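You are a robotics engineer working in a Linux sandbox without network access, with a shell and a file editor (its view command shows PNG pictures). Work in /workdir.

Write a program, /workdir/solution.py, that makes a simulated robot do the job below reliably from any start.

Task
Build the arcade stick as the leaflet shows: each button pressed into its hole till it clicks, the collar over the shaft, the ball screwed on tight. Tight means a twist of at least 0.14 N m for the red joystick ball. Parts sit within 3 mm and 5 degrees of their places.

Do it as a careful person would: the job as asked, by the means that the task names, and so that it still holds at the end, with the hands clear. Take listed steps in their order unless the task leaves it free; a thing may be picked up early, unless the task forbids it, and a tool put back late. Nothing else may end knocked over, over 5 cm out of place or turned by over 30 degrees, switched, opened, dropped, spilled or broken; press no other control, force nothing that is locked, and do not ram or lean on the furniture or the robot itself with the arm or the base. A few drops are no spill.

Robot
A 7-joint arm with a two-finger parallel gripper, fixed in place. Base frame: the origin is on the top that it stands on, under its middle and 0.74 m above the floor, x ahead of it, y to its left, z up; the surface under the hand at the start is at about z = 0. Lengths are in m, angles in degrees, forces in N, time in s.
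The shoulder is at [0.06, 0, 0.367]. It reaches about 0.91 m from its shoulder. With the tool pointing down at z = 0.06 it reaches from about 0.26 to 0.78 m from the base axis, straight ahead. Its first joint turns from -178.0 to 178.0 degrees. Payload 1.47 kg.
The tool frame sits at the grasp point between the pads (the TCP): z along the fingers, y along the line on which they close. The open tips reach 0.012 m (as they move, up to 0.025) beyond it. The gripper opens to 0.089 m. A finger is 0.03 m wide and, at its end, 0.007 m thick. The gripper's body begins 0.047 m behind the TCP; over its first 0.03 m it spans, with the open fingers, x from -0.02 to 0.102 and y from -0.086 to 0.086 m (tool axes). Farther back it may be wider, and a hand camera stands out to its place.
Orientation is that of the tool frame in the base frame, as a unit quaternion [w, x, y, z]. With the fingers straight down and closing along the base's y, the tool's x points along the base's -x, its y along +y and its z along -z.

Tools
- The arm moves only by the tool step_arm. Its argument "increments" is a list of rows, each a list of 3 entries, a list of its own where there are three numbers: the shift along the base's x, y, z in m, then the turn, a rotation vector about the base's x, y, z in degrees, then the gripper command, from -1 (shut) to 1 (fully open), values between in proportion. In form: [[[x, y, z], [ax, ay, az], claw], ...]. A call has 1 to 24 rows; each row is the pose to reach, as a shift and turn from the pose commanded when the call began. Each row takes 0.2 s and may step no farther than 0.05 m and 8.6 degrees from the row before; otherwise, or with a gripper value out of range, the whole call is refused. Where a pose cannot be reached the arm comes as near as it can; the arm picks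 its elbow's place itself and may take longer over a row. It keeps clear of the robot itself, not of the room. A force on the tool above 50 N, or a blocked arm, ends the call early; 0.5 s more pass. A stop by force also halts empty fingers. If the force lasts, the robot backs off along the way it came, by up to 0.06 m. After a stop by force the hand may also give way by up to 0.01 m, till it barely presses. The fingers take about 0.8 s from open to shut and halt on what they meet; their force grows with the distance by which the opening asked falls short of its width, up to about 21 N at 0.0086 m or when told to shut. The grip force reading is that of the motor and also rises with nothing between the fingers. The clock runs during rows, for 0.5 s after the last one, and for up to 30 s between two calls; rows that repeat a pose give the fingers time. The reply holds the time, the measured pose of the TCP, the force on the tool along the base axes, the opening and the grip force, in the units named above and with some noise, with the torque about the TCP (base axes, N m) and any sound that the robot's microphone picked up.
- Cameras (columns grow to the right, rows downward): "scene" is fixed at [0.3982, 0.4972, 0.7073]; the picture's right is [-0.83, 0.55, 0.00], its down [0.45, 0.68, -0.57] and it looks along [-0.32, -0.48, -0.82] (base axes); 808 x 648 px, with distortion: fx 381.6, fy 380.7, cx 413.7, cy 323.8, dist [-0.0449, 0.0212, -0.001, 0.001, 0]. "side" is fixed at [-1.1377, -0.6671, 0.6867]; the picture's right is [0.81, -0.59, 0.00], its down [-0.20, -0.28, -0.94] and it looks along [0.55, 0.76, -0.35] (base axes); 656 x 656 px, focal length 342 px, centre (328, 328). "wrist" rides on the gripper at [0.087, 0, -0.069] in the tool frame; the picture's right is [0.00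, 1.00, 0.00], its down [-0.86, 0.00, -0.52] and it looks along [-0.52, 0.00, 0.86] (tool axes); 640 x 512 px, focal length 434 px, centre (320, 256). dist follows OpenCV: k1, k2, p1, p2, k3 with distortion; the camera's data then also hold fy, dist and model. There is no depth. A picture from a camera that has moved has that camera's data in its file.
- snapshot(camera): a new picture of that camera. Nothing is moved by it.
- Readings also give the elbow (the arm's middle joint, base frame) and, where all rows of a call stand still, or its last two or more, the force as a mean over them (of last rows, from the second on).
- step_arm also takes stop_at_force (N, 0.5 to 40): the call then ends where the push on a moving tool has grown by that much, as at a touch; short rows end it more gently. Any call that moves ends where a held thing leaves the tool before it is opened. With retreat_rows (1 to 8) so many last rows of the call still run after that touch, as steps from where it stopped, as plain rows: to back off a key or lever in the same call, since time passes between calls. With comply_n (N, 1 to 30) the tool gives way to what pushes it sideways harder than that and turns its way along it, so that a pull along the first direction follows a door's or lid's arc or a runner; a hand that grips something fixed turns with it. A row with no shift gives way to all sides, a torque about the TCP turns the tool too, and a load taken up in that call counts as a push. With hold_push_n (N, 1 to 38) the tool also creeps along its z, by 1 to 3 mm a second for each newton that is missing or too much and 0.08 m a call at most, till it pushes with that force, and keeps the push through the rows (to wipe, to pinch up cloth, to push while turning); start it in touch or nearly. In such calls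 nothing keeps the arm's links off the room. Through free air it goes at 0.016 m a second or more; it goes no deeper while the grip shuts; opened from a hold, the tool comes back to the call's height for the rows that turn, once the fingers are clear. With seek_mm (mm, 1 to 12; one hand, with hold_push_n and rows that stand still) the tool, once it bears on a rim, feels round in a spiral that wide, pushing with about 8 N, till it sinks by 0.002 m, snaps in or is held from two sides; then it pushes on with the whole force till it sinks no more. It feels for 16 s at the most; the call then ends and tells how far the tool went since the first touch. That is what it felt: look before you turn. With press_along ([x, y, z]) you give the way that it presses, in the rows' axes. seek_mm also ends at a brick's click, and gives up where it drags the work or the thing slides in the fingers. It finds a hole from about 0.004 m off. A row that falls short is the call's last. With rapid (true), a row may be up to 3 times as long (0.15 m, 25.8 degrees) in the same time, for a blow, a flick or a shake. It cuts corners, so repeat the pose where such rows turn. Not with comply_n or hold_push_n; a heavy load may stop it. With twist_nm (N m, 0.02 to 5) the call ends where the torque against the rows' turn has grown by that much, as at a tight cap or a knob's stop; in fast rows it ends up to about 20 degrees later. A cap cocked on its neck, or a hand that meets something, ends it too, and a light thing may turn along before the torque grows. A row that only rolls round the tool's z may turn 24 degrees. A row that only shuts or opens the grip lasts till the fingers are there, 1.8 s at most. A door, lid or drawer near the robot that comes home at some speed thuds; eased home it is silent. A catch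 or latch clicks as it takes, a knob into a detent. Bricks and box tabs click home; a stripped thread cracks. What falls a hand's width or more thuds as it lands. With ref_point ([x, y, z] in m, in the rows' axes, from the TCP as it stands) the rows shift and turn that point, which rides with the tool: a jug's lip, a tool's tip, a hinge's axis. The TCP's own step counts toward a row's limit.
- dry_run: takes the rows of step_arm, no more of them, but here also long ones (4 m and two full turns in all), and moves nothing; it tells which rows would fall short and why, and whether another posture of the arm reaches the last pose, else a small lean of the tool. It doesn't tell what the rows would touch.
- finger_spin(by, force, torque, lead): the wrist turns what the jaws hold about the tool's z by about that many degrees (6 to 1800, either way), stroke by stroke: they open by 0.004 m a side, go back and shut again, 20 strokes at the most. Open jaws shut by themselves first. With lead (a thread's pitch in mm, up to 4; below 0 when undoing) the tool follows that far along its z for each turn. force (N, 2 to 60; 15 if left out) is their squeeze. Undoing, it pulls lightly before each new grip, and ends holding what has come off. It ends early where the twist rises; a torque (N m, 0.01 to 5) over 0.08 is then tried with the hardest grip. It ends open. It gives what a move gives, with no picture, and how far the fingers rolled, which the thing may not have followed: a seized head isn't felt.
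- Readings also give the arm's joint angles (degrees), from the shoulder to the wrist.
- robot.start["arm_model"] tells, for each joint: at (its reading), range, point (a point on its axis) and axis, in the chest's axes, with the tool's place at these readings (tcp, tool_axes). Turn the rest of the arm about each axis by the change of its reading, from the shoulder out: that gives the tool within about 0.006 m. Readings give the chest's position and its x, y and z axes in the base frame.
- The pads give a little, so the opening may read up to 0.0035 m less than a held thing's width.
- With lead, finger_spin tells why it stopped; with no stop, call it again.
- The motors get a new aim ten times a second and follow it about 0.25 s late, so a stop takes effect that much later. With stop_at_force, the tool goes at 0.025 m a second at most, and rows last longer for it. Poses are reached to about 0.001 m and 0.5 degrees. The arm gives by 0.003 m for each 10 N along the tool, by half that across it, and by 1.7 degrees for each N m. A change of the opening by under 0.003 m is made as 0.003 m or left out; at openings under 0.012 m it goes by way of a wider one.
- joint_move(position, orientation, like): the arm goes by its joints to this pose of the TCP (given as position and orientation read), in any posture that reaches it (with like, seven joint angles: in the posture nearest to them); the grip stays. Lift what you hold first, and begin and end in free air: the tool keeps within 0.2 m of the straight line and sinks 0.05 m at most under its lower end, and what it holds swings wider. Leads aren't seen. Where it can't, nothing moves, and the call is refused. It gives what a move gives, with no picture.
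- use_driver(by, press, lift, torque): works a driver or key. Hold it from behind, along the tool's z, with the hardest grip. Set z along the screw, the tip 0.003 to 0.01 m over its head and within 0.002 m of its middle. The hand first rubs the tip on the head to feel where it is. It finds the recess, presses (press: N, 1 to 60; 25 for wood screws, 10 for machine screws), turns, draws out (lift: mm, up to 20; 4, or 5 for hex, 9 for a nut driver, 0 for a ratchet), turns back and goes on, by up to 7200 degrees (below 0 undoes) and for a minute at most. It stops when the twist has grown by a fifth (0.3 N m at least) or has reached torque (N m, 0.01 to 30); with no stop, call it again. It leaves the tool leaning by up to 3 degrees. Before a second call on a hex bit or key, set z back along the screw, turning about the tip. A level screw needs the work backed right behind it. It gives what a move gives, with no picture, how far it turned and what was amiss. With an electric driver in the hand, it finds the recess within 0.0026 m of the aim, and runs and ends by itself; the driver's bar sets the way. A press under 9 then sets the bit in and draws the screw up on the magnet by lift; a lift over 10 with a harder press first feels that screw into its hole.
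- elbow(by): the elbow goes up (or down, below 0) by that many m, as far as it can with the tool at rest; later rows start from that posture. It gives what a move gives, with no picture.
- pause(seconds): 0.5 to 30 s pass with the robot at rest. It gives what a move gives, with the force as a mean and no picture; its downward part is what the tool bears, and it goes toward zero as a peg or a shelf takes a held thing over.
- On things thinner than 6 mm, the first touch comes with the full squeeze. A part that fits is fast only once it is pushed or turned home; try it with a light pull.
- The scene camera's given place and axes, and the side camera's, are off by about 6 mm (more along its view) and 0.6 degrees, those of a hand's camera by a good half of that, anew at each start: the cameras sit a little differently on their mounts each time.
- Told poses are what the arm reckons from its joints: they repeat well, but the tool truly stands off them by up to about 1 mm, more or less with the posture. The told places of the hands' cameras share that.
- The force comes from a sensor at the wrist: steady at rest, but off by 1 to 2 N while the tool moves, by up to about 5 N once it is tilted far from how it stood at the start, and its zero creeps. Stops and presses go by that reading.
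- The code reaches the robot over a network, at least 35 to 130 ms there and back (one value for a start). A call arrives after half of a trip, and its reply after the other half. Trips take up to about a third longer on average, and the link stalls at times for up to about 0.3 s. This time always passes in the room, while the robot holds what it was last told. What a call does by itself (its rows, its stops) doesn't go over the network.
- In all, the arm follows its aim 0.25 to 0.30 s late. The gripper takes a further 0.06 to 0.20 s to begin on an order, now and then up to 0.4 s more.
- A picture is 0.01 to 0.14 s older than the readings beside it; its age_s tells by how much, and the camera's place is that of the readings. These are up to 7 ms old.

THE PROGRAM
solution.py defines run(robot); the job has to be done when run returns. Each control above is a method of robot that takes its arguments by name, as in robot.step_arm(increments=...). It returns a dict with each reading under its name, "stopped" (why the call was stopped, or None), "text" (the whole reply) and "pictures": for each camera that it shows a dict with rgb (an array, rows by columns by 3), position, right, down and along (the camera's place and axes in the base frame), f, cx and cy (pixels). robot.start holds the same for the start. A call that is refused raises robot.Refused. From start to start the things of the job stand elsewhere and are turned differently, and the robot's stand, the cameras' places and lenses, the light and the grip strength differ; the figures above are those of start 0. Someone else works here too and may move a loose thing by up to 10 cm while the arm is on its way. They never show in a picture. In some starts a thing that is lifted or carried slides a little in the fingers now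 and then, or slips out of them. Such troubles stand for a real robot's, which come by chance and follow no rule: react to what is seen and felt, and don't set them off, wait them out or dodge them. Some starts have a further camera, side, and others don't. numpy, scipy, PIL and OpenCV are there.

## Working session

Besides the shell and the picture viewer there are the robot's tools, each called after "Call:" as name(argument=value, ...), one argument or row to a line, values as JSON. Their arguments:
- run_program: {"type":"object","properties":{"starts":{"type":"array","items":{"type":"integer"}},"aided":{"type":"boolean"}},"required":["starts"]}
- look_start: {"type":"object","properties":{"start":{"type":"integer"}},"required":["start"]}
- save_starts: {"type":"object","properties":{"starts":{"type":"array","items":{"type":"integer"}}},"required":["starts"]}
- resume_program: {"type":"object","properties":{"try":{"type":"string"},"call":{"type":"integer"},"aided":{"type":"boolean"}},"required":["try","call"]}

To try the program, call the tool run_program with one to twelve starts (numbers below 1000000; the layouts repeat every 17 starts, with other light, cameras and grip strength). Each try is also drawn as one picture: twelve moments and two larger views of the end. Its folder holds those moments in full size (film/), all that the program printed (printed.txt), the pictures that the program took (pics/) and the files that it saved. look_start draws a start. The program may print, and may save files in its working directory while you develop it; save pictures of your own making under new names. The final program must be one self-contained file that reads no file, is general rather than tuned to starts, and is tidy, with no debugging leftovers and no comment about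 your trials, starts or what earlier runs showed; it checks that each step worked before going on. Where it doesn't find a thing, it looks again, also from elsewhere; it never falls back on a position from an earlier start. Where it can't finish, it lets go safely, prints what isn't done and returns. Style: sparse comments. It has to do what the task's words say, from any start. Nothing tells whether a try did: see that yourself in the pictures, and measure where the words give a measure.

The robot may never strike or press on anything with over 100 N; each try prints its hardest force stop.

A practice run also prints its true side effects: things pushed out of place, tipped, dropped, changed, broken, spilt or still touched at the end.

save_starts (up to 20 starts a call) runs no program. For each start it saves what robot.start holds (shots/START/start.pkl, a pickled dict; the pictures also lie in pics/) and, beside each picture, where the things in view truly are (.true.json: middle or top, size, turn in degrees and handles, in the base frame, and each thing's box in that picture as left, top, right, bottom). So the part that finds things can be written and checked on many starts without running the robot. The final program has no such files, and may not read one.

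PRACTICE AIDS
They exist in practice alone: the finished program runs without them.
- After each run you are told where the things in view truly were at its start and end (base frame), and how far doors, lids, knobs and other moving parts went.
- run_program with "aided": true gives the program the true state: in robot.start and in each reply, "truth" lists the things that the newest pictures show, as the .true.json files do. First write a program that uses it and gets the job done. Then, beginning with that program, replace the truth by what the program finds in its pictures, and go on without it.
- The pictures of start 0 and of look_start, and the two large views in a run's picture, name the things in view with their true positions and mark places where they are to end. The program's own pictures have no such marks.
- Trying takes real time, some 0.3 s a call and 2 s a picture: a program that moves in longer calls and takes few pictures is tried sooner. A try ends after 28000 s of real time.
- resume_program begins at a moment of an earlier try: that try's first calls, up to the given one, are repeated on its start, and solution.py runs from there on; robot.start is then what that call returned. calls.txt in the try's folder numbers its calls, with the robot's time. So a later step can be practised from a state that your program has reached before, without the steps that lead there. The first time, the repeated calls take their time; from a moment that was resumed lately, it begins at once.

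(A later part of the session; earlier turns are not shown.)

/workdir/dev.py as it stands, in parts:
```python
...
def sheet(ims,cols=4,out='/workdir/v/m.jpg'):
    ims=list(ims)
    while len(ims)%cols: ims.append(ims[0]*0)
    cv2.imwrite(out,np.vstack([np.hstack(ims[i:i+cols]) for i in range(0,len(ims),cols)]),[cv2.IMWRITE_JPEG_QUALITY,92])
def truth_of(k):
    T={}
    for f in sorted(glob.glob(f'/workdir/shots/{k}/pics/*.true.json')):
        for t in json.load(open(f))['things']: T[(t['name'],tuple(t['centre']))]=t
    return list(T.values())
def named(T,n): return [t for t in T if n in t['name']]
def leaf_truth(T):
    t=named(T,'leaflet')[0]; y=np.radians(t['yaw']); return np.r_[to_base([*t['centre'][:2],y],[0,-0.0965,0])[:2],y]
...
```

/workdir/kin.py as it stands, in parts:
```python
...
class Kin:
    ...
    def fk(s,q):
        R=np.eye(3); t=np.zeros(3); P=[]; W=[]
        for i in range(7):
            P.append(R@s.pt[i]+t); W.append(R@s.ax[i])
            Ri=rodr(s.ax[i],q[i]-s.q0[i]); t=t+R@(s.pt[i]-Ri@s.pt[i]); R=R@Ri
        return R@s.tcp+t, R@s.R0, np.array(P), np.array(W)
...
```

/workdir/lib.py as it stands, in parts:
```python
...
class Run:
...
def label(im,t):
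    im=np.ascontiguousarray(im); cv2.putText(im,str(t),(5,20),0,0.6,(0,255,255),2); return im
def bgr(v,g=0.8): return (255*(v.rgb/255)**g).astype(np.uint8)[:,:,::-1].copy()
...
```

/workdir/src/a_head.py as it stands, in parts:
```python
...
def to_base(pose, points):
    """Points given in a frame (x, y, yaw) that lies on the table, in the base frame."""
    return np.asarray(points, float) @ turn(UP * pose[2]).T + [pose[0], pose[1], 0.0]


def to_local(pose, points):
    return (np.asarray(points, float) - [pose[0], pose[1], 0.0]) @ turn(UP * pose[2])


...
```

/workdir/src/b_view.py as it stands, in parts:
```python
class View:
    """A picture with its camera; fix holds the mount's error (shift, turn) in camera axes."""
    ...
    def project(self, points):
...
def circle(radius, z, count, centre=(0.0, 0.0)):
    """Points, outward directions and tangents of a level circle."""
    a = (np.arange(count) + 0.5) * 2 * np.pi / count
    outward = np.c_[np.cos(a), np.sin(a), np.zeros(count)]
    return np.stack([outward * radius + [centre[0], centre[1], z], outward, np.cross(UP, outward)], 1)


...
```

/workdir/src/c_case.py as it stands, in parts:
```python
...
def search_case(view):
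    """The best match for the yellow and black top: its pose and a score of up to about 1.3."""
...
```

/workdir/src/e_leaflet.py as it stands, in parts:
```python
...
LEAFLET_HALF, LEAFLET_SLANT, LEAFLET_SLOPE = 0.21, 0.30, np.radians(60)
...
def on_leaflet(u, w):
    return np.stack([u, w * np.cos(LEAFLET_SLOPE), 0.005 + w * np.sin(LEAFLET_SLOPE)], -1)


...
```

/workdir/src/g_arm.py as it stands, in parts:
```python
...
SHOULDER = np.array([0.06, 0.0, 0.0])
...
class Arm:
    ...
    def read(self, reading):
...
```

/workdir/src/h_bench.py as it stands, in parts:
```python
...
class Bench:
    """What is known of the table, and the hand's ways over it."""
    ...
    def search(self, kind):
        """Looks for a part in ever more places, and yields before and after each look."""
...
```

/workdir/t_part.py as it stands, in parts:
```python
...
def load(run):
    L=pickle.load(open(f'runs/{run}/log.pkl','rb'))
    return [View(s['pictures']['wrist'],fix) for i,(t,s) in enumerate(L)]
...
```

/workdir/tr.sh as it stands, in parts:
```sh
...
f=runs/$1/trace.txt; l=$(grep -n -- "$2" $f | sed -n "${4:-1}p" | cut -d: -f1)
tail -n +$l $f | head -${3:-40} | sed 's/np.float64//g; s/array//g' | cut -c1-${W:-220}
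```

```bash
cd /workdir && cat kin.py; cat t_moved.py; cat lib.py; cat show.py; ls runs/021_start30 runs/021_start30/film | head -40
```

```text
import pickle, numpy as np
from scipy.spatial.transform import Rotation as Rot
def rodr(w,a):
    K=np.array([[0,-w[2],w[1]],[w[2],0,-w[0]],[-w[1],w[0],0]])
    return np.eye(3)+np.sin(a)*K+(1-np.cos(a))*K@K
class Kin:
    def __init__(s,start):
        m=start['arm_model']; c=np.array(start['chest position']); A=np.array(start['chest axes']).T
        s.q0=np.radians(m['at']); s.lim=np.radians(m['range'])
        s.pt=np.array(m['point'])@A.T+c; s.ax=np.array(m['axis'])@A.T; s.ax/=np.linalg.norm(s.ax,axis=1)[:,None]
        s.tcp=A@np.array(m['tcp'])+c; s.R0=Rot.from_matrix(A@np.array(m['tool_axes']).T).as_matrix()
    def fk(s,q):
        R=np.eye(3); t=np.zeros(3); P=[]; W=[]
        for i in range(7):
            P.append(R@s.pt[i]+t); W.append(R@s.ax[i])
            Ri=rodr(s.ax[i],q[i]-s.q0[i]); t=t+R@(s.pt[i]-Ri@s.pt[i]); R=R@Ri
        return R@s.tcp+t, R@s.R0, np.array(P), np.array(W)
    def ik(s,p,R,q,fix=None,it=100):
        q=np.array(q,float)
        for _ in range(it):
            x,Rm,P,W=s.fk(q)
            e=np.r_[p-x,0.3*Rot.from_matrix(R@Rm.T).as_rotvec()]
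            if np.linalg.norm(e)<1e-5: break
            J=np.vstack([np.cross(W,x-P).T,0.3*W.T])
            if fix is not None: J[:,fix]=0
            d=J.T@np.linalg.solve(J@J.T+1e-5*np.eye(6),e)
            q+=d*min(1,0.3/np.abs(d).max())
        return (q+np.pi)%(2*np.pi)-np.pi,np.linalg.norm(e)
def down(yaw,pitch=0): return (Rot.from_euler('z',yaw,degrees=True)*Rot.from_euler('y',180+pitch,degrees=True)).as_matrix()
if __name__=='__main__':
    np.set_printoptions(precision=3,suppress=True,linewidth=150)
    k=Kin(pickle.load(open('shots/0/start.pkl','rb')))
    x,R,P,W=k.fk(np.zeros(7)); print(x,R,P,W,sep='\n')
    for r in (0.15,0.2,0.25,0.3,0.4,0.5):
      for seed in ([0,0,0,140,0,40,0],[0,20,0,140,170,-20,170]):
        for j3 in (0,20,40,60):
            sd=np.radians(seed); sd[2]=np.radians(j3); sd[0]=-np.radians(j3)
            q,e=k.ik(np.array([0.06+r,0,0.075]),down(180),sd,fix=2)
            print(r,np.round(np.degrees(q)),round(e,4),k.fk(q)[2][3])
exec(open('/workdir/lib.py').read())
for d in sorted(glob.glob('runs/017*')+glob.glob('runs/021*')):
    M=pickle.load(open(d+'/meta.pkl','rb')); last=None
    for i,m in enumerate(M):
        for t in m['truth'] or []:
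            if 'leaflet' in t['name']:
                c=np.array(t['centre'])
                if last is not None and np.linalg.norm(c-last[0])>0.0015: print(d,'calls',last[1],m['n'],np.round((c-last[0])*1000))
                last=(c,m['n'])
exec(open('/workdir/dev.py').read())
class Run:
    def __init__(s,name):
        s.dir='/workdir/runs/'+name; s.M=pickle.load(open(s.dir+'/meta.pkl','rb'))
        s.files=[f for f in sorted(glob.glob(s.dir+'/pics/*.png'),key=lambda f:int(f.split('/')[-1].split('_')[0])) if not f.split('/')[-1].startswith('000')]
        if len(s.files)!=len(s.M):
            sums={int(cv2.imread(f).sum()):f for f in s.files}; s.files=[sums.get(m['sum']) for m in s.M]
    def pic(s,i): return dict(s.M[i]['pic'],rgb=cv2.imread(s.files[i])[:,:,::-1])
    def bench(s,i):
        st=s.M[i]['state']
        b=bench_for(s.pic(i),st['case'],st['leaflet'],st['fix'],st['width'],st['seated'],st['fitted'],st['position'],st['axes'])
        b.arm.stance=np.r_[st['position'],0,0,0]
        b.held=None if st['held'] is None else Part(*st['held'])
        return b
    def truth(s,i,n): return [t for t in s.M[i]['truth'] if n in t['name']]
def label(im,t):
    im=np.ascontiguousarray(im); cv2.putText(im,str(t),(5,20),0,0.6,(0,255,255),2); return im
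def bgr(v,g=0.8): return (255*(v.rgb/255)**g).astype(np.uint8)[:,:,::-1].copy()
def draw_case(v,pose,filled=()):
    im=bgr(v); e=case_edges(to_local(pose,v.eye),filled); px=v.project(to_base(pose,e[:,0]))
    for p in px[v.sees(px)]: cv2.circle(im,tuple(int(round(a)) for a in p),1,(255,0,255),-1)
    return im
def show(items,cols=3,scale=1.0):
    R={}; ims=[]
    for n,i in items:
        R.setdefault(n,Run(n)); ims.append(label(cv2.resize(cv2.imread(R[n].files[i]),(int(640*scale),int(512*scale)),interpolation=cv2.INTER_AREA),f'{n[-7:]} #{i}'))
    sheet(ims,cols)
exec(open('/workdir/lib.py').read())
items=[(a.split(':')[0],int(i)) for a in sys.argv[3:] for i in a.split(':')[1].split(',')]
show(items,int(sys.argv[1]),float(sys.argv[2]))
runs/021_start30:
calls.txt
film
film.png
meta.pkl
pics
printed.txt
solution.py
trace.txt

runs/021_start30/film:
00_0s.png
01_45s.png
02_99s.png
03_160s.png
04_255s.png
05_385s.png
06_545s.png
07_708s.png
08_880s.png
09_1093s.png
10_1351s.png
11_1425s.png
```

```bash
cd /workdir && python3 kin.py | head -24; grep -B3 "leant on" runs/021_start33/trace.txt runs/017_start17/trace.txt runs/017_start25/trace.txt runs/017_start26/trace.txt -h | cut -c1-260
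```

```text
[-0.041  0.     1.249]
[[-1. -0.  0.]
 [ 0. -1.  0.]
 [ 0.  0.  1.]]
[[ 0.06  -0.     0.367]
 [ 0.06  -0.     0.367]
 [ 0.06   0.     0.66 ]
 [ 0.112 -0.     0.66 ]
 [ 0.035  0.     1.003]
 [ 0.035  0.     1.003]
 [-0.041  0.     1.099]]
[[ 0.  0.  1.]
 [ 0.  1.  0.]
 [ 0.  0.  1.]
 [ 0.  1. -0.]
 [ 0.  0.  1.]
 [ 0.  1. -0.]
 [ 0.  0.  1.]]
0.15 [   0.  -11.    0. -169.    0.   -0.   -0.] 0.0 [ 0.058 -0.     0.665]
0.15 [   9.   -5.   20. -175.   72.    2.  -42.] 0.0 [0.078 0.021 0.663]
0.15 [  -9.   -6.   40. -176.   77.    4.  -46.] 0.0 [0.076 0.032 0.662]
0.15 [ -27.   -7.   60. -177.   82.    7.  -50.] 0.0 [0.07  0.046 0.661]
0.15 [  -0.    9.    0.  162. -180.   -9.  180.] 0.0 [ 0.157 -0.     0.648]
0.15 [ -11.    9.   20.  163.  160.   -9. -152.] 0.0 [ 0.155 -0.     0.649]
>> set_down
>> approach 0.14
499 step_ 22  t=751.1 [468.3 -30.1 138.4] F [-0.8  0.2  0.1] Tz -0.07 w=34.0 J [-4, 62, -31, 84, -125, -87, 14]  
500 step_ 6  t=752.9 [469.3 -33.6 140.3] F [-0.4  1.2  0.5] Tz -0.06 w=34.0 J [-22, 61, -14, 92, -119, -84, 18]  ['the forearm leant on something, up to 9 N']
      stance [468.5 -33.2  77.5] [92.1 60.2  0. ] r=0.410 best cost 5.13 room 0.035
501 step_ 7 {'stop_at_force': 5} t=755.2 [477.3 -38.1 113.8] F [-0.6  1.3  0.6] Tz -0.09 w=34.0 J [-23, 65, -14, 87, -118, -83, 16] stopped in row 5: the arm was blocked (forearm on something outside); the commanded pose i ['the forearm leant on something, up 
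502 step_ 1  t=756.3 [476.7 -37.5 114. ] F [-0.6  1.3  0.6] Tz -0.09 w=43.6 J [-23, 65, -14, 88, -118, -83, 16]  ['the forearm leant on something, up to 23 N', 'hardest press of base, trunk or arm so far: 57 N']
503 step_ 5  t=757.9 [476.  -37.6 152.8] F [-0.2  1.4  0.8] Tz -0.05 w=43.6 J [-22, 59, -15, 91, -119, -84, 18]  ['the forearm leant on something, up to 6 N', 'hardest press of base, trunk or arm so far: 57 N']
--
>> approach 0.14
541 step_ 21  t=817.1 [468.2 -33.5 140. ] F [-0.7  1.2  0.3] Tz -0.11 w=33.5 J [-16, 62, -22, 92, -114, -88, 15]  ['hardest press of base, trunk or arm so far: 57 N']
      stance [468.8 -33.5  77.5] [92.1 60.2  0. ] r=0.410 best cost 13.31 room 0.034
542 step_ 7 {'stop_at_force': 5} t=820.3 [471.3 -33.4 118.2] F [-0.4  1.5  0.2] Tz -0.07 w=33.5 J [-22, 63, -14, 91, -118, -82, 15] stopped in row 6: the arm was blocked (forearm on something outside); the commanded pose i ['the forearm leant on something, up 
--
359 step_ 5  t=553.0 [549.7 123.7  57.8] F [ 0.   0.3 -0.4] Tz 0.03 w=37.6 J [38, 66, -46, 78, -128, -57, -3]  
>> set_down
>> approach 0.14
361 step_ 22  t=560.9 [377.9 -51.5 139.7] F [ 0.3 -1.3 -0.8] Tz 0.07 w=37.6 J [-16, 53, -29, 114, -121, -82, 0]  ['the forearm leant on something, up to 6 N']
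--
476 step_ 22  t=810.8 [467.2 -31.4 136.3] F [ 0.6  0.7 -1.9] Tz 0.0 w=34.4 J [-79, 22, 63, 146, -147, 12, 121]  
477 step_ 15  t=814.5 [359.3 -69.1 139.8] F [ 0.  -1.5 -1.6] Tz 0.08 w=34.4 J [-78, 59, 36, 111, -163, -57, 39]  
      stance [359.4 -69.7  77.5] [92.7 60.2  0. ] r=0.307 best cost 13.18 room 0.035
478 step_ 7 {'stop_at_force': 5} t=817.5 [359.7 -69.8  85.5] F [ 0.1 -1.6 -1.6] Tz 0.09 w=34.4 J [-70, 64, 24, 107, -156, -57, 28]  ['the forearm leant on something, up to 9 N']
479 step_ 24 {'stop_at_force': 3} t=820.8 [361.7 -69.8  78.4] F [ 0.2 -1.4 -1.6] Tz 0.1 w=34.4 J [-68, 65, 22, 106, -154, -57, 25] stopped in row 14: the arm was blocked (forearm on something outside); the commanded pose  ['the forearm leant on something, up t
480 step_ 1  t=822.1 [361.9 -69.8  78.2] F [ 0.2 -1.4 -1.4] Tz 0.1 w=44.0 J [-68, 65, 22, 106, -154, -57, 25]  ['the forearm leant on something, up to 16 N', 'hardest press of base, trunk or arm so far: 56 N']
481 step_ 5  t=823.8 [361.6 -69.6 118. ] F [ 0.1 -1.5 -1.2] Tz 0.08 w=44.0 J [-69, 58, 23, 110, -152, -59, 26]  ['the forearm leant on something, up to 16 N', 'hardest press of base, trunk or arm so far: 56 N']
--
796 step_ 22  t=1531.4 [328.8 207.7 138.4] F [ 0.8  1.7 -2.2] Tz 0.15 w=34.4 J [39, 52, -37, 114, -117, -80, 3]  
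797 step_ 5  t=1533.0 [330.6 206.4 139.5] F [ 1.9  2.3 -2.7] Tz 0.33 w=34.4 J [21, 53, -23, 119, -112, -80, 1]  
      stance [330.3 206.6  77.5] [82.4 60.2  0. ] r=0.340 best cost 7.95 room 0.032
798 step_ 7 {'stop_at_force': 5} t=1536.7 [320.7 206.  100.4] F [ 1.9  2.6 -3. ] Tz 0.34 w=34.4 J [19, 58, -21, 119, -109, -78, -3] stopped in row 7: the arm was blocked (forearm on something outside); the commanded pose i ['the forearm leant on something, up 
--
>> approach 0.14
827 step_ 14  t=1601.3 [331.7 209.1 140.5] F [ 1.2  2.4 -2.7] Tz 0.25 w=34.4 J [28, 50, -27, 115, -118, -77, 6]  ['hardest press of base, trunk or arm so far: 70 N']
      stance [331.5 209.1  79.6] [92.2 51.6  0. ] r=0.343 best cost 2.60 room 0.031
828 step_ 7 {'stop_at_force': 5} t=1604.2 [334.5 209.9  95.2] F [ 1.4  2.2 -2.8] Tz 0.26 w=34.4 J [26, 57, -24, 111, -116, -75, 2] stopped in row 7: the arm was blocked (forearm on something outside); the commanded pose i ['the forearm leant on something, up t
--
426 step_ 22  t=767.3 [402.4 319.1 136.4] F [-1.6 -1.5 -0.9] Tz -0.09 w=34.4 J [-16, 31, 50, 129, -168, 1, 129]  
427 step_ 11  t=770.1 [407.  220.9 139.4] F [-3.  -3.8 -2.6] Tz -0.57 w=34.4 J [-32, 70, 48, 96, -169, -53, 58]  
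      stance [406.7 220.9  77.5] [82.  60.2  0. ] r=0.411 best cost 5.63 room 0.027
428 step_ 7 {'stop_at_force': 5} t=773.1 [407.8 222.4  88.8] F [-3.6 -3.9 -2.5] Tz -0.64 w=34.4 J [-25, 73, 37, 91, -160, -54, 46]  ['the forearm leant on something, up to 20 N']
429 step_ 24 {'stop_at_force': 3} t=775.0 [408.9 223.7  86.8] F [-3.3 -3.7 -2.5] Tz -0.6 w=34.4 J [-21, 71, 30, 91, -153, -56, 40] stopped in row 7: the arm was blocked (forearm on something outside); the commanded pose i ['the forearm leant on something, up t
430 step_ 1  t=776.1 [409.3 224.7  87.7] F [-3.2 -3.9 -2.1] Tz -0.61 w=43.6 J [-21, 71, 30, 91, -152, -56, 39]  ['the forearm leant on something, up to 15 N', 'hardest press of base, trunk or arm so far: 44 N']
431 step_ 5  t=777.8 [409.4 225.3 127.5] F [-3.6 -4.1 -2.2] Tz -0.66 w=43.6 J [-22, 65, 31, 95, -150, -57, 41]  ['the forearm leant on something, up to 14 N', 'hardest press of base, trunk or arm so far: 44 N']
```

```bash
cd /workdir && cat dev.py | head -40; cat > t_lean.py <<'E'
exec(open('/workdir/lib.py').read())
import re
from kin import Kin
k=Kin(pickle.load(open('shots/0/start.pkl','rb')))
np.set_printoptions(precision=3,suppress=True,linewidth=200)
for d in sorted(glob.glob('runs/01[678]*')+glob.glob('runs/02*')):
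    M=pickle.load(open(d+'/meta.pkl','rb'))
    st=[m['state'] for m in M if m['state'] and m['state']['leaflet'] is not None]
    if not st: continue
    b=Bench.__new__(Bench); b.leaflet=st[0]['leaflet']
    rows=[]
    for l in open(d+'/trace.txt'):
        m=re.search(r'J \[([^\]]*)\]',l)
        if not m: continue
        q=np.radians([int(x) for x in m.group(1).split(',')]); x,R,P,W=k.fk(q)
        def leaf(p):
            u,v,z=to_local(b.leaflet,p).T
            w=np.clip(v*np.cos(LEAFLET_SLOPE)+z*np.sin(LEAFLET_SLOPE),0,0.3)
            near=on_leaflet(np.clip(u,-0.21,0.21),w)
            return np.linalg.norm(np.c_[u,v,z]-near,axis=1)
        seg=P[4]+np.linspace(0,0.25,11)[:,None]*-W[4]
        dd=leaf(seg)
        rows.append((dd.min(),dd.argmin(),'leant' in l,l.split()[0],(P[4]-x)@R,np.degrees(np.arccos(-R[2,2]))))
    lean_=[r for r in rows if r[2]]; free=min((r for r in rows if not r[2]),key=lambda r:r[0])
    if lean_ or free[0]<0.1:
        print(d,'free min %.3f at %d call %s tilt %.0f'%(free[0],free[1],free[3],free[5]),free[4])
        for r in lean_: print('      lean %.3f at %d call %s tilt %.0f'%(r[0],r[1],r[3],r[5]),r[4])
E
python3 t_lean.py
```

```text
import glob,pickle,json,time,sys
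for f in sorted(glob.glob('/workdir/src/[a-y]_*.py')): exec(compile(open(f).read(),f,'exec'))
np.set_printoptions(precision=2,suppress=True,linewidth=170)
def draw(v,part,size=80,k=4,text="",whole=False):
    shape=SHAPES[part.kind]; axes=turn(lean(part.axis))
    size=int(0.027*v.scale(middle(part))); k=480/(2*size)
    u0=v.project(middle(part))-size
    im=cv2.warpAffine((255*(v.rgb/255)**0.6).astype(np.uint8)[:,:,::-1].copy(),np.array([[k,0,-k*u0[0]],[0,k,-k*u0[1]]],float),(480,480),flags=cv2.INTER_CUBIC)
    pts,n,m=part_edges(v,shape,part.foot,axes,whole)
    px=v.project(part.foot+pts@axes.T); ok=v.sees(px)
    for p,o in zip((px-u0)*k,ok): cv2.circle(im,tuple(int(round(a)) for a in p),2,(255,0,255) if o else (0,255,255),-1)
    cv2.putText(im,text,(4,16),0,0.55,(0,255,255),2)
    return im
def sheet(ims,cols=4,out='/workdir/v/m.jpg'):
    ims=list(ims)
    while len(ims)%cols: ims.append(ims[0]*0)
    cv2.imwrite(out,np.vstack([np.hstack(ims[i:i+cols]) for i in range(0,len(ims),cols)]),[cv2.IMWRITE_JPEG_QUALITY,92])
def truth_of(k):
    T={}
    for f in sorted(glob.glob(f'/workdir/shots/{k}/pics/*.true.json')):
        for t in json.load(open(f))['things']: T[(t['name'],tuple(t['centre']))]=t
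    return list(T.values())
def named(T,n): return [t for t in T if n in t['name']]
def leaf_truth(T):
    t=named(T,'leaflet')[0]; y=np.radians(t['yaw']); return np.r_[to_base([*t['centre'][:2],y],[0,-0.0965,0])[:2],y]
class _Pic:
    def __init__(s,pic): s.pic=pic
    def snapshot(s,camera): return {'pictures':{camera:s.pic}}
def bench_for(pic,case,leaflet,fix,width=0.089,seated=(),fitted=(),position=None,axes=None):
    import types
    b=Builder.__new__(Builder); v=View(pic)
    R=v.told_axes@np.array([[0,-0.856,-0.517],[1,0,0],[0,-0.517,0.856]]).T if axes is None else axes
    b.robot=_Pic(pic); b.arm=types.SimpleNamespace(width=width,axes=R,position=v.told-R@[0.087,0,-0.069] if position is None else position)
    b.fix=fix; b.case=case; b.leaflet=leaflet; b.seated=list(seated); b.fitted=list(fitted); b.parts=[]; b.odd=[]; b.fallen={}; b.misses=[]; b.hints=[]; b.tidy=[]; b.held=b.laid=None
    return b
runs/016_start12 free min 0.052 at 0 call 460 tilt 59 [-0.063  0.042 -0.247]
      lean 0.076 at 0 call 133 tilt 60 [-0.075  0.008 -0.247]
      lean 0.072 at 0 call 134 tilt 61 [-0.075  0.008 -0.247]
      lean 0.054 at 0 call 458 tilt 60 [-0.063  0.042 -0.247]
      lean 0.052 at 0 call 459 tilt 59 [-0.063  0.042 -0.247]
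runs/016_start16 free min 0.048 at 0 call 336 tilt 59 [-0.073  0.02  -0.247]
      lean 0.048 at 0 call 335 tilt 59 [-0.073  0.02  -0.247]
runs/016_start2 free min 0.091 at 0 call 251 tilt 34 [-0.066 -0.037 -0.247]
runs/016_start5 free min 0.014 at 0 call 244 tilt 42 [-0.068 -0.034 -0.247]
      lean 0.014 at 0 call 243 tilt 42 [-0.068 -0.034 -0.247]
runs/017_start17 free min 0.058 at 0 call 477 tilt 59 [-0.059  0.048 -0.247]
      lean 0.064 at 0 call 361 tilt 54 [-0.076  0.    -0.247]
      lean 0.049 at 0 call 478 tilt 59 [-0.067  0.036 -0.247]
      lean 0.045 at 0 call 479 tilt 59 [-0.069  0.032 -0.247]
      lean 0.045 at 0 call 480 tilt 59 [-0.069  0.032 -0.247]
      lean 0.060 at 0 call 481 tilt 59 [-0.068  0.033 -0.247]
runs/017_start25 free min 0.043 at 0 call 829 tilt 51 [-0.076  0.003 -0.247]
      lean 0.073 at 0 call 798 tilt 60 [-0.076 -0.004 -0.247]
      lean 0.043 at 0 call 828 tilt 51 [-0.076  0.003 -0.247]
runs/017_start26 free min 0.049 at 0 call 427 tilt 60 [-0.04   0.064 -0.247]
      lean 0.021 at 0 call 428 tilt 60 [-0.053  0.055 -0.247]
      lean 0.020 at 0 call 429 tilt 59 [-0.058  0.049 -0.247]
      lean 0.020 at 0 call 430 tilt 60 [-0.059  0.048 -0.247]
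      lean 0.038 at 0 call 431 tilt 60 [-0.057  0.05  -0.247]
runs/017_start31 free min 0.095 at 0 call 501 tilt 31 [-0.076 -0.007 -0.247]
runs/017_start32 free min 0.073 at 0 call 364 tilt 42 [-0.073 -0.02  -0.247]
runs/021_start30 free min 0.096 at 0 call 389 tilt 52 [-0.076 -0.001 -0.247]
runs/021_start33 free min 0.047 at 0 call 543 tilt 59 [-0.073  0.02  -0.247]
      lean 0.052 at 0 call 500 tilt 60 [-0.072  0.023 -0.247]
      lean 0.034 at 0 call 501 tilt 59 [-0.073  0.021 -0.247]
      lean 0.036 at 0 call 502 tilt 59 [-0.073  0.021 -0.247]
      lean 0.055 at 0 call 503 tilt 59 [-0.072  0.023 -0.247]
      lean 0.047 at 0 call 542 tilt 59 [-0.073  0.02  -0.247]
```

```bash
cd /workdir && grep -n "stopped in" runs/021_start35/trace.txt | cut -c1-330 | grep -v "push on\|touch" | head; grep -n "F \[" runs/021_start35/trace.txt | awk -F'F \\[' '{split($2,a,"]"); n=split(a[1],b," "); m=sqrt(b[1]^2+b[2]^2+b[3]^2); if(m>30) print}' | cut -c1-260 | tail -5
```

```text
474:231 step_ 22 {'stop_at_force': 4} t=330.5 [403.5 -99.8  67.9] F [-0.3  0.5  0.7] Tz 0.01 w=58.0 J [-49, 50, 53, 122, 114, -51, -5] stopped in row 12: the force on the tool changed by as much as was asked; the commanded po 
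939:458 step_ 13  t=823.8 [693.  229.4 135.4] F [-1.1 -0.8 -0.4] Tz 0.01 w=88.9 J [15, 51, 7, 73, -6, 52, 93] stopped in row 13: the force on the tool passed its limit at 86 N (the readings are from a 
940:!! approach the hand didn't get there (stopped in row 13: the force on the tool passed its limit at 86 N (the readings are from after the stop); the commanded pose is now the measured one)
941:!! examine the hand didn't get there (stopped in row 13: the force on the tool passed its limit at 86 N (the readings are from after the stop); the commanded pose is now the measured one)
942:!! find the hand didn't get there (stopped in row 13: the force on the tool passed its limit at 86 N (the readings are from after the stop); the commanded pose is now the measured one)
943:!! pick the hand didn't get there (stopped in row 13: the force on the tool passed its limit at 86 N (the readings are from after the stop); the commanded pose is now the measured one)
972:470 step_ 2  t=836.4 [697.4 203.5 202.2] F [-1.9  0.4 -2.1] Tz 0.0 w=88.9 J [1, 45, 22, 75, -15, 58, 10] stopped in row 2: the force on the tool passed its limit at 58 N (the readings are from af 
973:!! approach the hand didn't get there (stopped in row 2: the force on the tool passed its limit at 58 N (the readings are from after the stop); the commanded pose is now the measured one)
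974:!! inspect the hand didn't get there (stopped in row 2: the force on the tool passed its limit at 58 N (the readings are from after the stop); the commanded pose is now the measured one)
975:!! recover the hand didn't get there (stopped in row 2: the force on the tool passed its limit at 58 N (the readings are from after the stop); the commanded pose is now the measured one)
964:467 step_ 5  t=833.8 [702.8 203.  200.7] F [-10.8 -28.6   9.9] Tz -2.4 w=88.9 J [1, 46, 22, 75, -15, 56, 11]  
969:468 step_ 3  t=835.0 [697.1 203.  204.6] F [-13.1 -29.9  -1.7] Tz -2.53 w=88.9 J [2, 46, 21, 73, -15, 60, 11]  
```

```bash
cd /workdir && sed -n 925,975p runs/021_start35/trace.txt | sed 's/np.float64//g; s/array//g' | cut -c1-170; python3 - <<'E'
exec(open('/workdir/lib.py').read())
R=Run('021_start35')
idx=[i for i,m in enumerate(R.M) if 450<m['n']<475]
print([(i,R.M[i]['n'],R.M[i]['cam']) for i in idx])
seen={}
for m in R.M:
    for t in m['truth'] or []:
        if t['size'][0]>0.05: seen[t['name']+str(np.round(t['centre'],1))]=(t['centre'],t['size'])
for k,v in seen.items(): print(k,v)
ims=[label(cv2.resize(cv2.imread(R.files[i]),(640,512)),f"{i} call {R.M[i]['n']}") for i in idx[:5]]
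ims.append(cv2.resize(cv2.imread(glob.glob(R.dir+'/pics/000_scene.png')[0]),(640,512)))
sheet(ims,3)
E
```

```text
>> scan
>> scan
      fit_part ball [519.6 -11.7   1.2] [ 0. -0.] 1.00 (0.006, 0.006, 0.003, 0)
      examined white [347.5  -6.2  19. ] guess tilt 0 share 0.07 -> None []
>> inspect
>> approach 0.19
453 step_ 16  t=811.8 [ 214.9 -153.7  189.7] F [-0.8 -0.4 -0.4] Tz 0.01 w=88.9 J [-137, 28, 109, 151, 141, -45, -71]  
      stance [ 216.2 -153.6  190. ] [-60.   0.   0.] r=0.219 best cost 0.20 room 0.064
454 snap wrist #124
>> scan
>> examine
>> approach 0.135
455 step_ 6  t=814.8 [329.6   1.8 230.4] F [-0.4  0.1 -0.1] Tz 0.01 w=88.9 J [-88, 18, 100, 137, 154, -49, -60]  
456 joint 0  t=820.4 [329.9   2.2 230.1] F [-0.7 -0.2 -0.5] Tz 0.01 w=88.9 J [0, -33, 0, 164, 0, 49, 89]  
458 step_ 13  t=823.8 [693.  229.4 135.4] F [-1.1 -0.8 -0.4] Tz 0.01 w=88.9 J [15, 51, 7, 73, -6, 52, 93] stopped in row 13: the force on the tool passed its limit at 86 
!! approach the hand didn't get there (stopped in row 13: the force on the tool passed its limit at 86 N (the readings are from after the stop); the commanded pose is now
!! examine the hand didn't get there (stopped in row 13: the force on the tool passed its limit at 86 N (the readings are from after the stop); the commanded pose is now 
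!! find the hand didn't get there (stopped in row 13: the force on the tool passed its limit at 86 N (the readings are from after the stop); the commanded pose is now the
!! pick the hand didn't get there (stopped in row 13: the force on the tool passed its limit at 86 N (the readings are from after the stop); the commanded pose is now the
>> recover collar True
459 step_ 3  t=825.1 [692.3 228.3 154.9] F [-2.8 -1.7 -1.7] Tz -0.07 w=88.6 J [15, 50, 6, 71, -6, 57, 93]  
>> inspect
>> approach 0.19
461 step_ 6  t=827.2 [694.  218.2 189.5] F [ -4.3 -13.   -1.7] Tz -0.58 w=87.1 J [11, 48, 12, 69, -9, 62, 65]  
!! approach the hand didn't get there (None)
!! inspect the hand didn't get there (None)
!! recover the hand didn't get there (None)
>> recover collar False
462 step_ 3  t=828.5 [691.1 219.9 204.7] F [ -7.7 -11.3  -6.4] Tz -0.27 w=86.0 J [11, 47, 12, 68, -9, 65, 64]  
>> inspect
>> approach 0.19
464 step_ 6  t=830.6 [692.5 228.8 196.6] F [-0.5 -0.2 -0.4] Tz 0.0 w=88.9 J [9, 49, 17, 67, -14, 65, 36]  
!! approach the hand didn't get there (None)
!! inspect the hand didn't get there (None)
!! recover the hand didn't get there (None)
>> recover collar False
465 step_ 3  t=831.9 [692.4 229.6 216.8] F [-0.4 -0.1 -0.4] Tz 0.0 w=88.9 J [9, 48, 17, 65, -13, 67, 36]  
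>> inspect
>> approach 0.19
467 step_ 5  t=833.8 [702.8 203.  200.7] F [-10.8 -28.6   9.9] Tz -2.4 w=88.9 J [1, 46, 22, 75, -15, 56, 11]  
!! approach the hand didn't get there (None)
!! inspect the hand didn't get there (None)
!! recover the hand didn't get there (None)
>> recover collar True
468 step_ 3  t=835.0 [697.1 203.  204.6] F [-13.1 -29.9  -1.7] Tz -2.53 w=88.9 J [2, 46, 21, 73, -15, 60, 11]  
>> inspect
>> approach 0.19
470 step_ 2  t=836.4 [697.4 203.5 202.2] F [-1.9  0.4 -2.1] Tz 0.0 w=88.9 J [1, 45, 22, 75, -15, 58, 10] stopped in row 2: the force on the tool passed its limit at 58 N 
!! approach the hand didn't get there (stopped in row 2: the force on the tool passed its limit at 58 N (the readings are from after the stop); the commanded pose is now 
!! inspect the hand didn't get there (stopped in row 2: the force on the tool passed its limit at 58 N (the readings are from after the stop); the commanded pose is now t
!! recover the hand didn't get there (stopped in row 2: the force on the tool passed its limit at 58 N (the readings are from after the stop); the commanded pose is now t
[(123, 451, 'wrist'), (124, 454, 'wrist')]Traceback (most recent call last):
  File "<stdin>", line 8, in <module>
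KeyError: 'size'
```

```bash
cd /workdir && python3 - <<'E'
exec(open('/workdir/lib.py').read())
R=Run('021_start35')
im=cv2.imread(glob.glob(R.dir+'/pics/000_scene.png')[0])
f=cv2.imread(sorted(glob.glob(R.dir+'/film/*'))[-1])
print(f.shape)
sheet([cv2.resize(im,(808,648)),cv2.resize(f,(808,648))],2)
print([ (t['name'],t['centre']) for t in R.M[0]['truth']])
E
```

```text
(400, 640, 3)
[('arcade stick case', [0.299, -0.219, 0.041]), ('white dust collar', [0.465, -0.064, 0.013]), ('red joystick ball', [0.514, -0.012, 0.022]), ('large red snap-in button', [0.435, 0.064, 0.02]), ('large blue snap-in button', [0.425, -0.026, 0.02]), ('large green snap-in button', [0.089, -0.315, 0.02]), ('large red snap-in button', [0.385, 0.012, 0.02]), ('large blue snap-in button', [0.474, 0.026, 0.02]), ('large green snap-in button', [0.036, -0.364, 0.02]), ('small yellow snap-in button', [0.134, -0.399, 0.02]), ('small white snap-in button', [0.074, -0.405, 0.02]), ('stick parts tray', [0.45, 0.0, 0.007]), ('yellow t-shirt', [0.613, 0.189, 0.032])]
```

View /workdir/v/m.jpg

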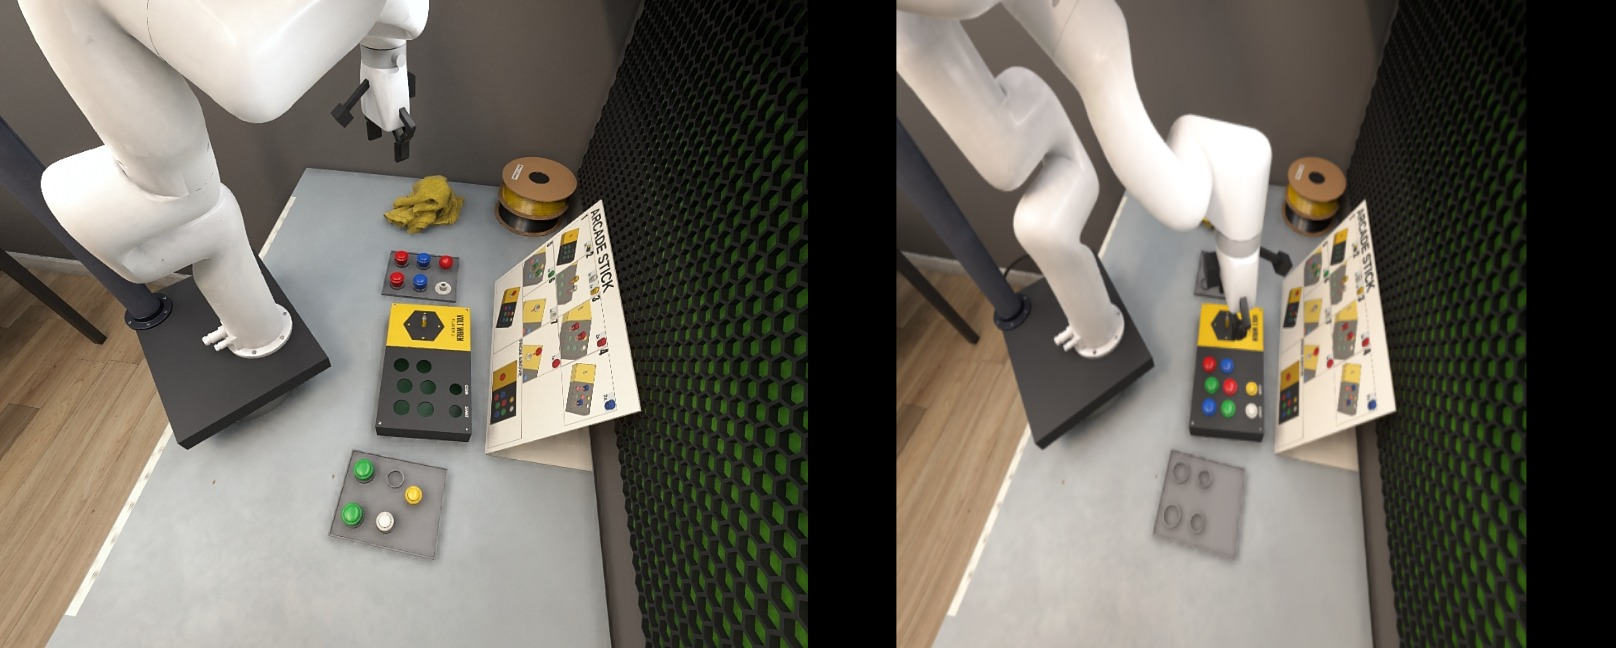

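```bash
cd /workdir && ls shots | tr '\n' ' '; cat > t_walls.py <<'E'
exec(open('/workdir/lib.py').read())
ims=[]
for k in range(17):
    T=truth_of(k); S=pickle.load(open(f'shots/{k}/start.pkl','rb'))
    c=named(T,'arcade stick case')[0]
    try: L=leaf_truth(T)
    except Exception: L=None
    v=View(S['pictures']['scene'])
    # find the case frame from the picture
    pose,_=search_case(v)
    if np.linalg.norm(pose[:2]-c['centre'][:2])>0.05: pose=np.r_[c['centre'][:2],np.radians(c['yaw'])]
    im=bgr(v)
    for u,col in ((0.4,(0,255,0)),(0.5,(0,255,255)),(0.6,(0,0,255))):
        for s in (-1,1):
            p=to_base(pose,np.c_[np.full(40,s*u),np.linspace(-0.35,0.35,40),np.zeros(40)])
            ok=(p-v.eye)@v.axes[:,2]>0.1
            for q in v.project(p)[ok]: cv2.circle(im,tuple(int(a) for a in np.clip(q,-999,2000)),2,col,-1)
    ims.append(label(cv2.resize(im,(484,388),interpolation=cv2.INTER_AREA),k))
    print(k,'base in case frame',to_local(pose,SHOULDER)[:2],'leaflet',None if L is None else to_local(pose,np.r_[L[:2],0])[:2],[(t['name'].split()[-1],*np.round(to_local(pose,t['centre'])[:2],2).tolist()) for t in T if 'button' not in t['name'] and t['name'].split()[-1] not in ('case','collar','ball','leaflet')][:7])
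sheet(ims[:16],4)
E
python3 t_walls.py
```

```text
0 1 10 11 12 13 14 15 16 17 19 2 3 34 4 5 51 6 7 8 9 0 base in case frame [ 0.17 -0.19] leaflet [-0.04  0.18] []
1 base in case frame [-0.03 -0.31] leaflet None [('tray', -0.27, -0.0), ('t-shirt', -0.52, 0.0)]
2 base in case frame [ 0.06 -0.19] leaflet [-0.01  0.19] []
3 base in case frame [ 0.19 -0.24] leaflet None [('tray', -0.28, 0.04), ('t-shirt', -0.51, 0.03)]
4 base in case frame [ 0.26 -0.16] leaflet None [('tray', -0.3, -0.04)]
5 base in case frame [ 0.01 -0.24] leaflet [0.08 0.16] [('tray', -0.25, 0.07)]
6 base in case frame [ 0.14 -0.23] leaflet None [('tray', -0.24, 0.04), ('t-shirt', -0.49, 0.06)]
7 base in case frame [ 0.06 -0.23] leaflet [-0.1   0.12] [('tray', -0.29, -0.06)]
8 base in case frame [ 0.3  -0.12] leaflet [-0.03  0.16] []
9 base in case frame [ 0.25 -0.28] leaflet [0.01 0.13] [('tray', -0.26, -0.05)]
10 base in case frame [ 0.12 -0.3 ] leaflet None [('tray', -0.29, -0.04), ('t-shirt', -0.52, -0.08)]
11 base in case frame [ 0.42 -0.23] leaflet [-0.07  0.12] []
12 base in case frame [ 0.17 -0.28] leaflet None [('t-shirt', -0.48, -0.08), ('tray', -0.24, -0.04)]
13 base in case frame [ 0.09 -0.28] leaflet [-0.03  0.12] [('tray', -0.25, -0.05), ('t-shirt', -0.49, -0.06)]
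14 base in case frame [ 0.13 -0.23] leaflet [-0.02  0.16] [('tray', -0.3, -0.02), ('spool', -0.57, 0.22)]
15 base in case frame [ 0.12 -0.21] leaflet [-0.02  0.18] []
16 base in case frame [ 0.32 -0.2 ] leaflet None [('tray', -0.26, -0.04)]
```

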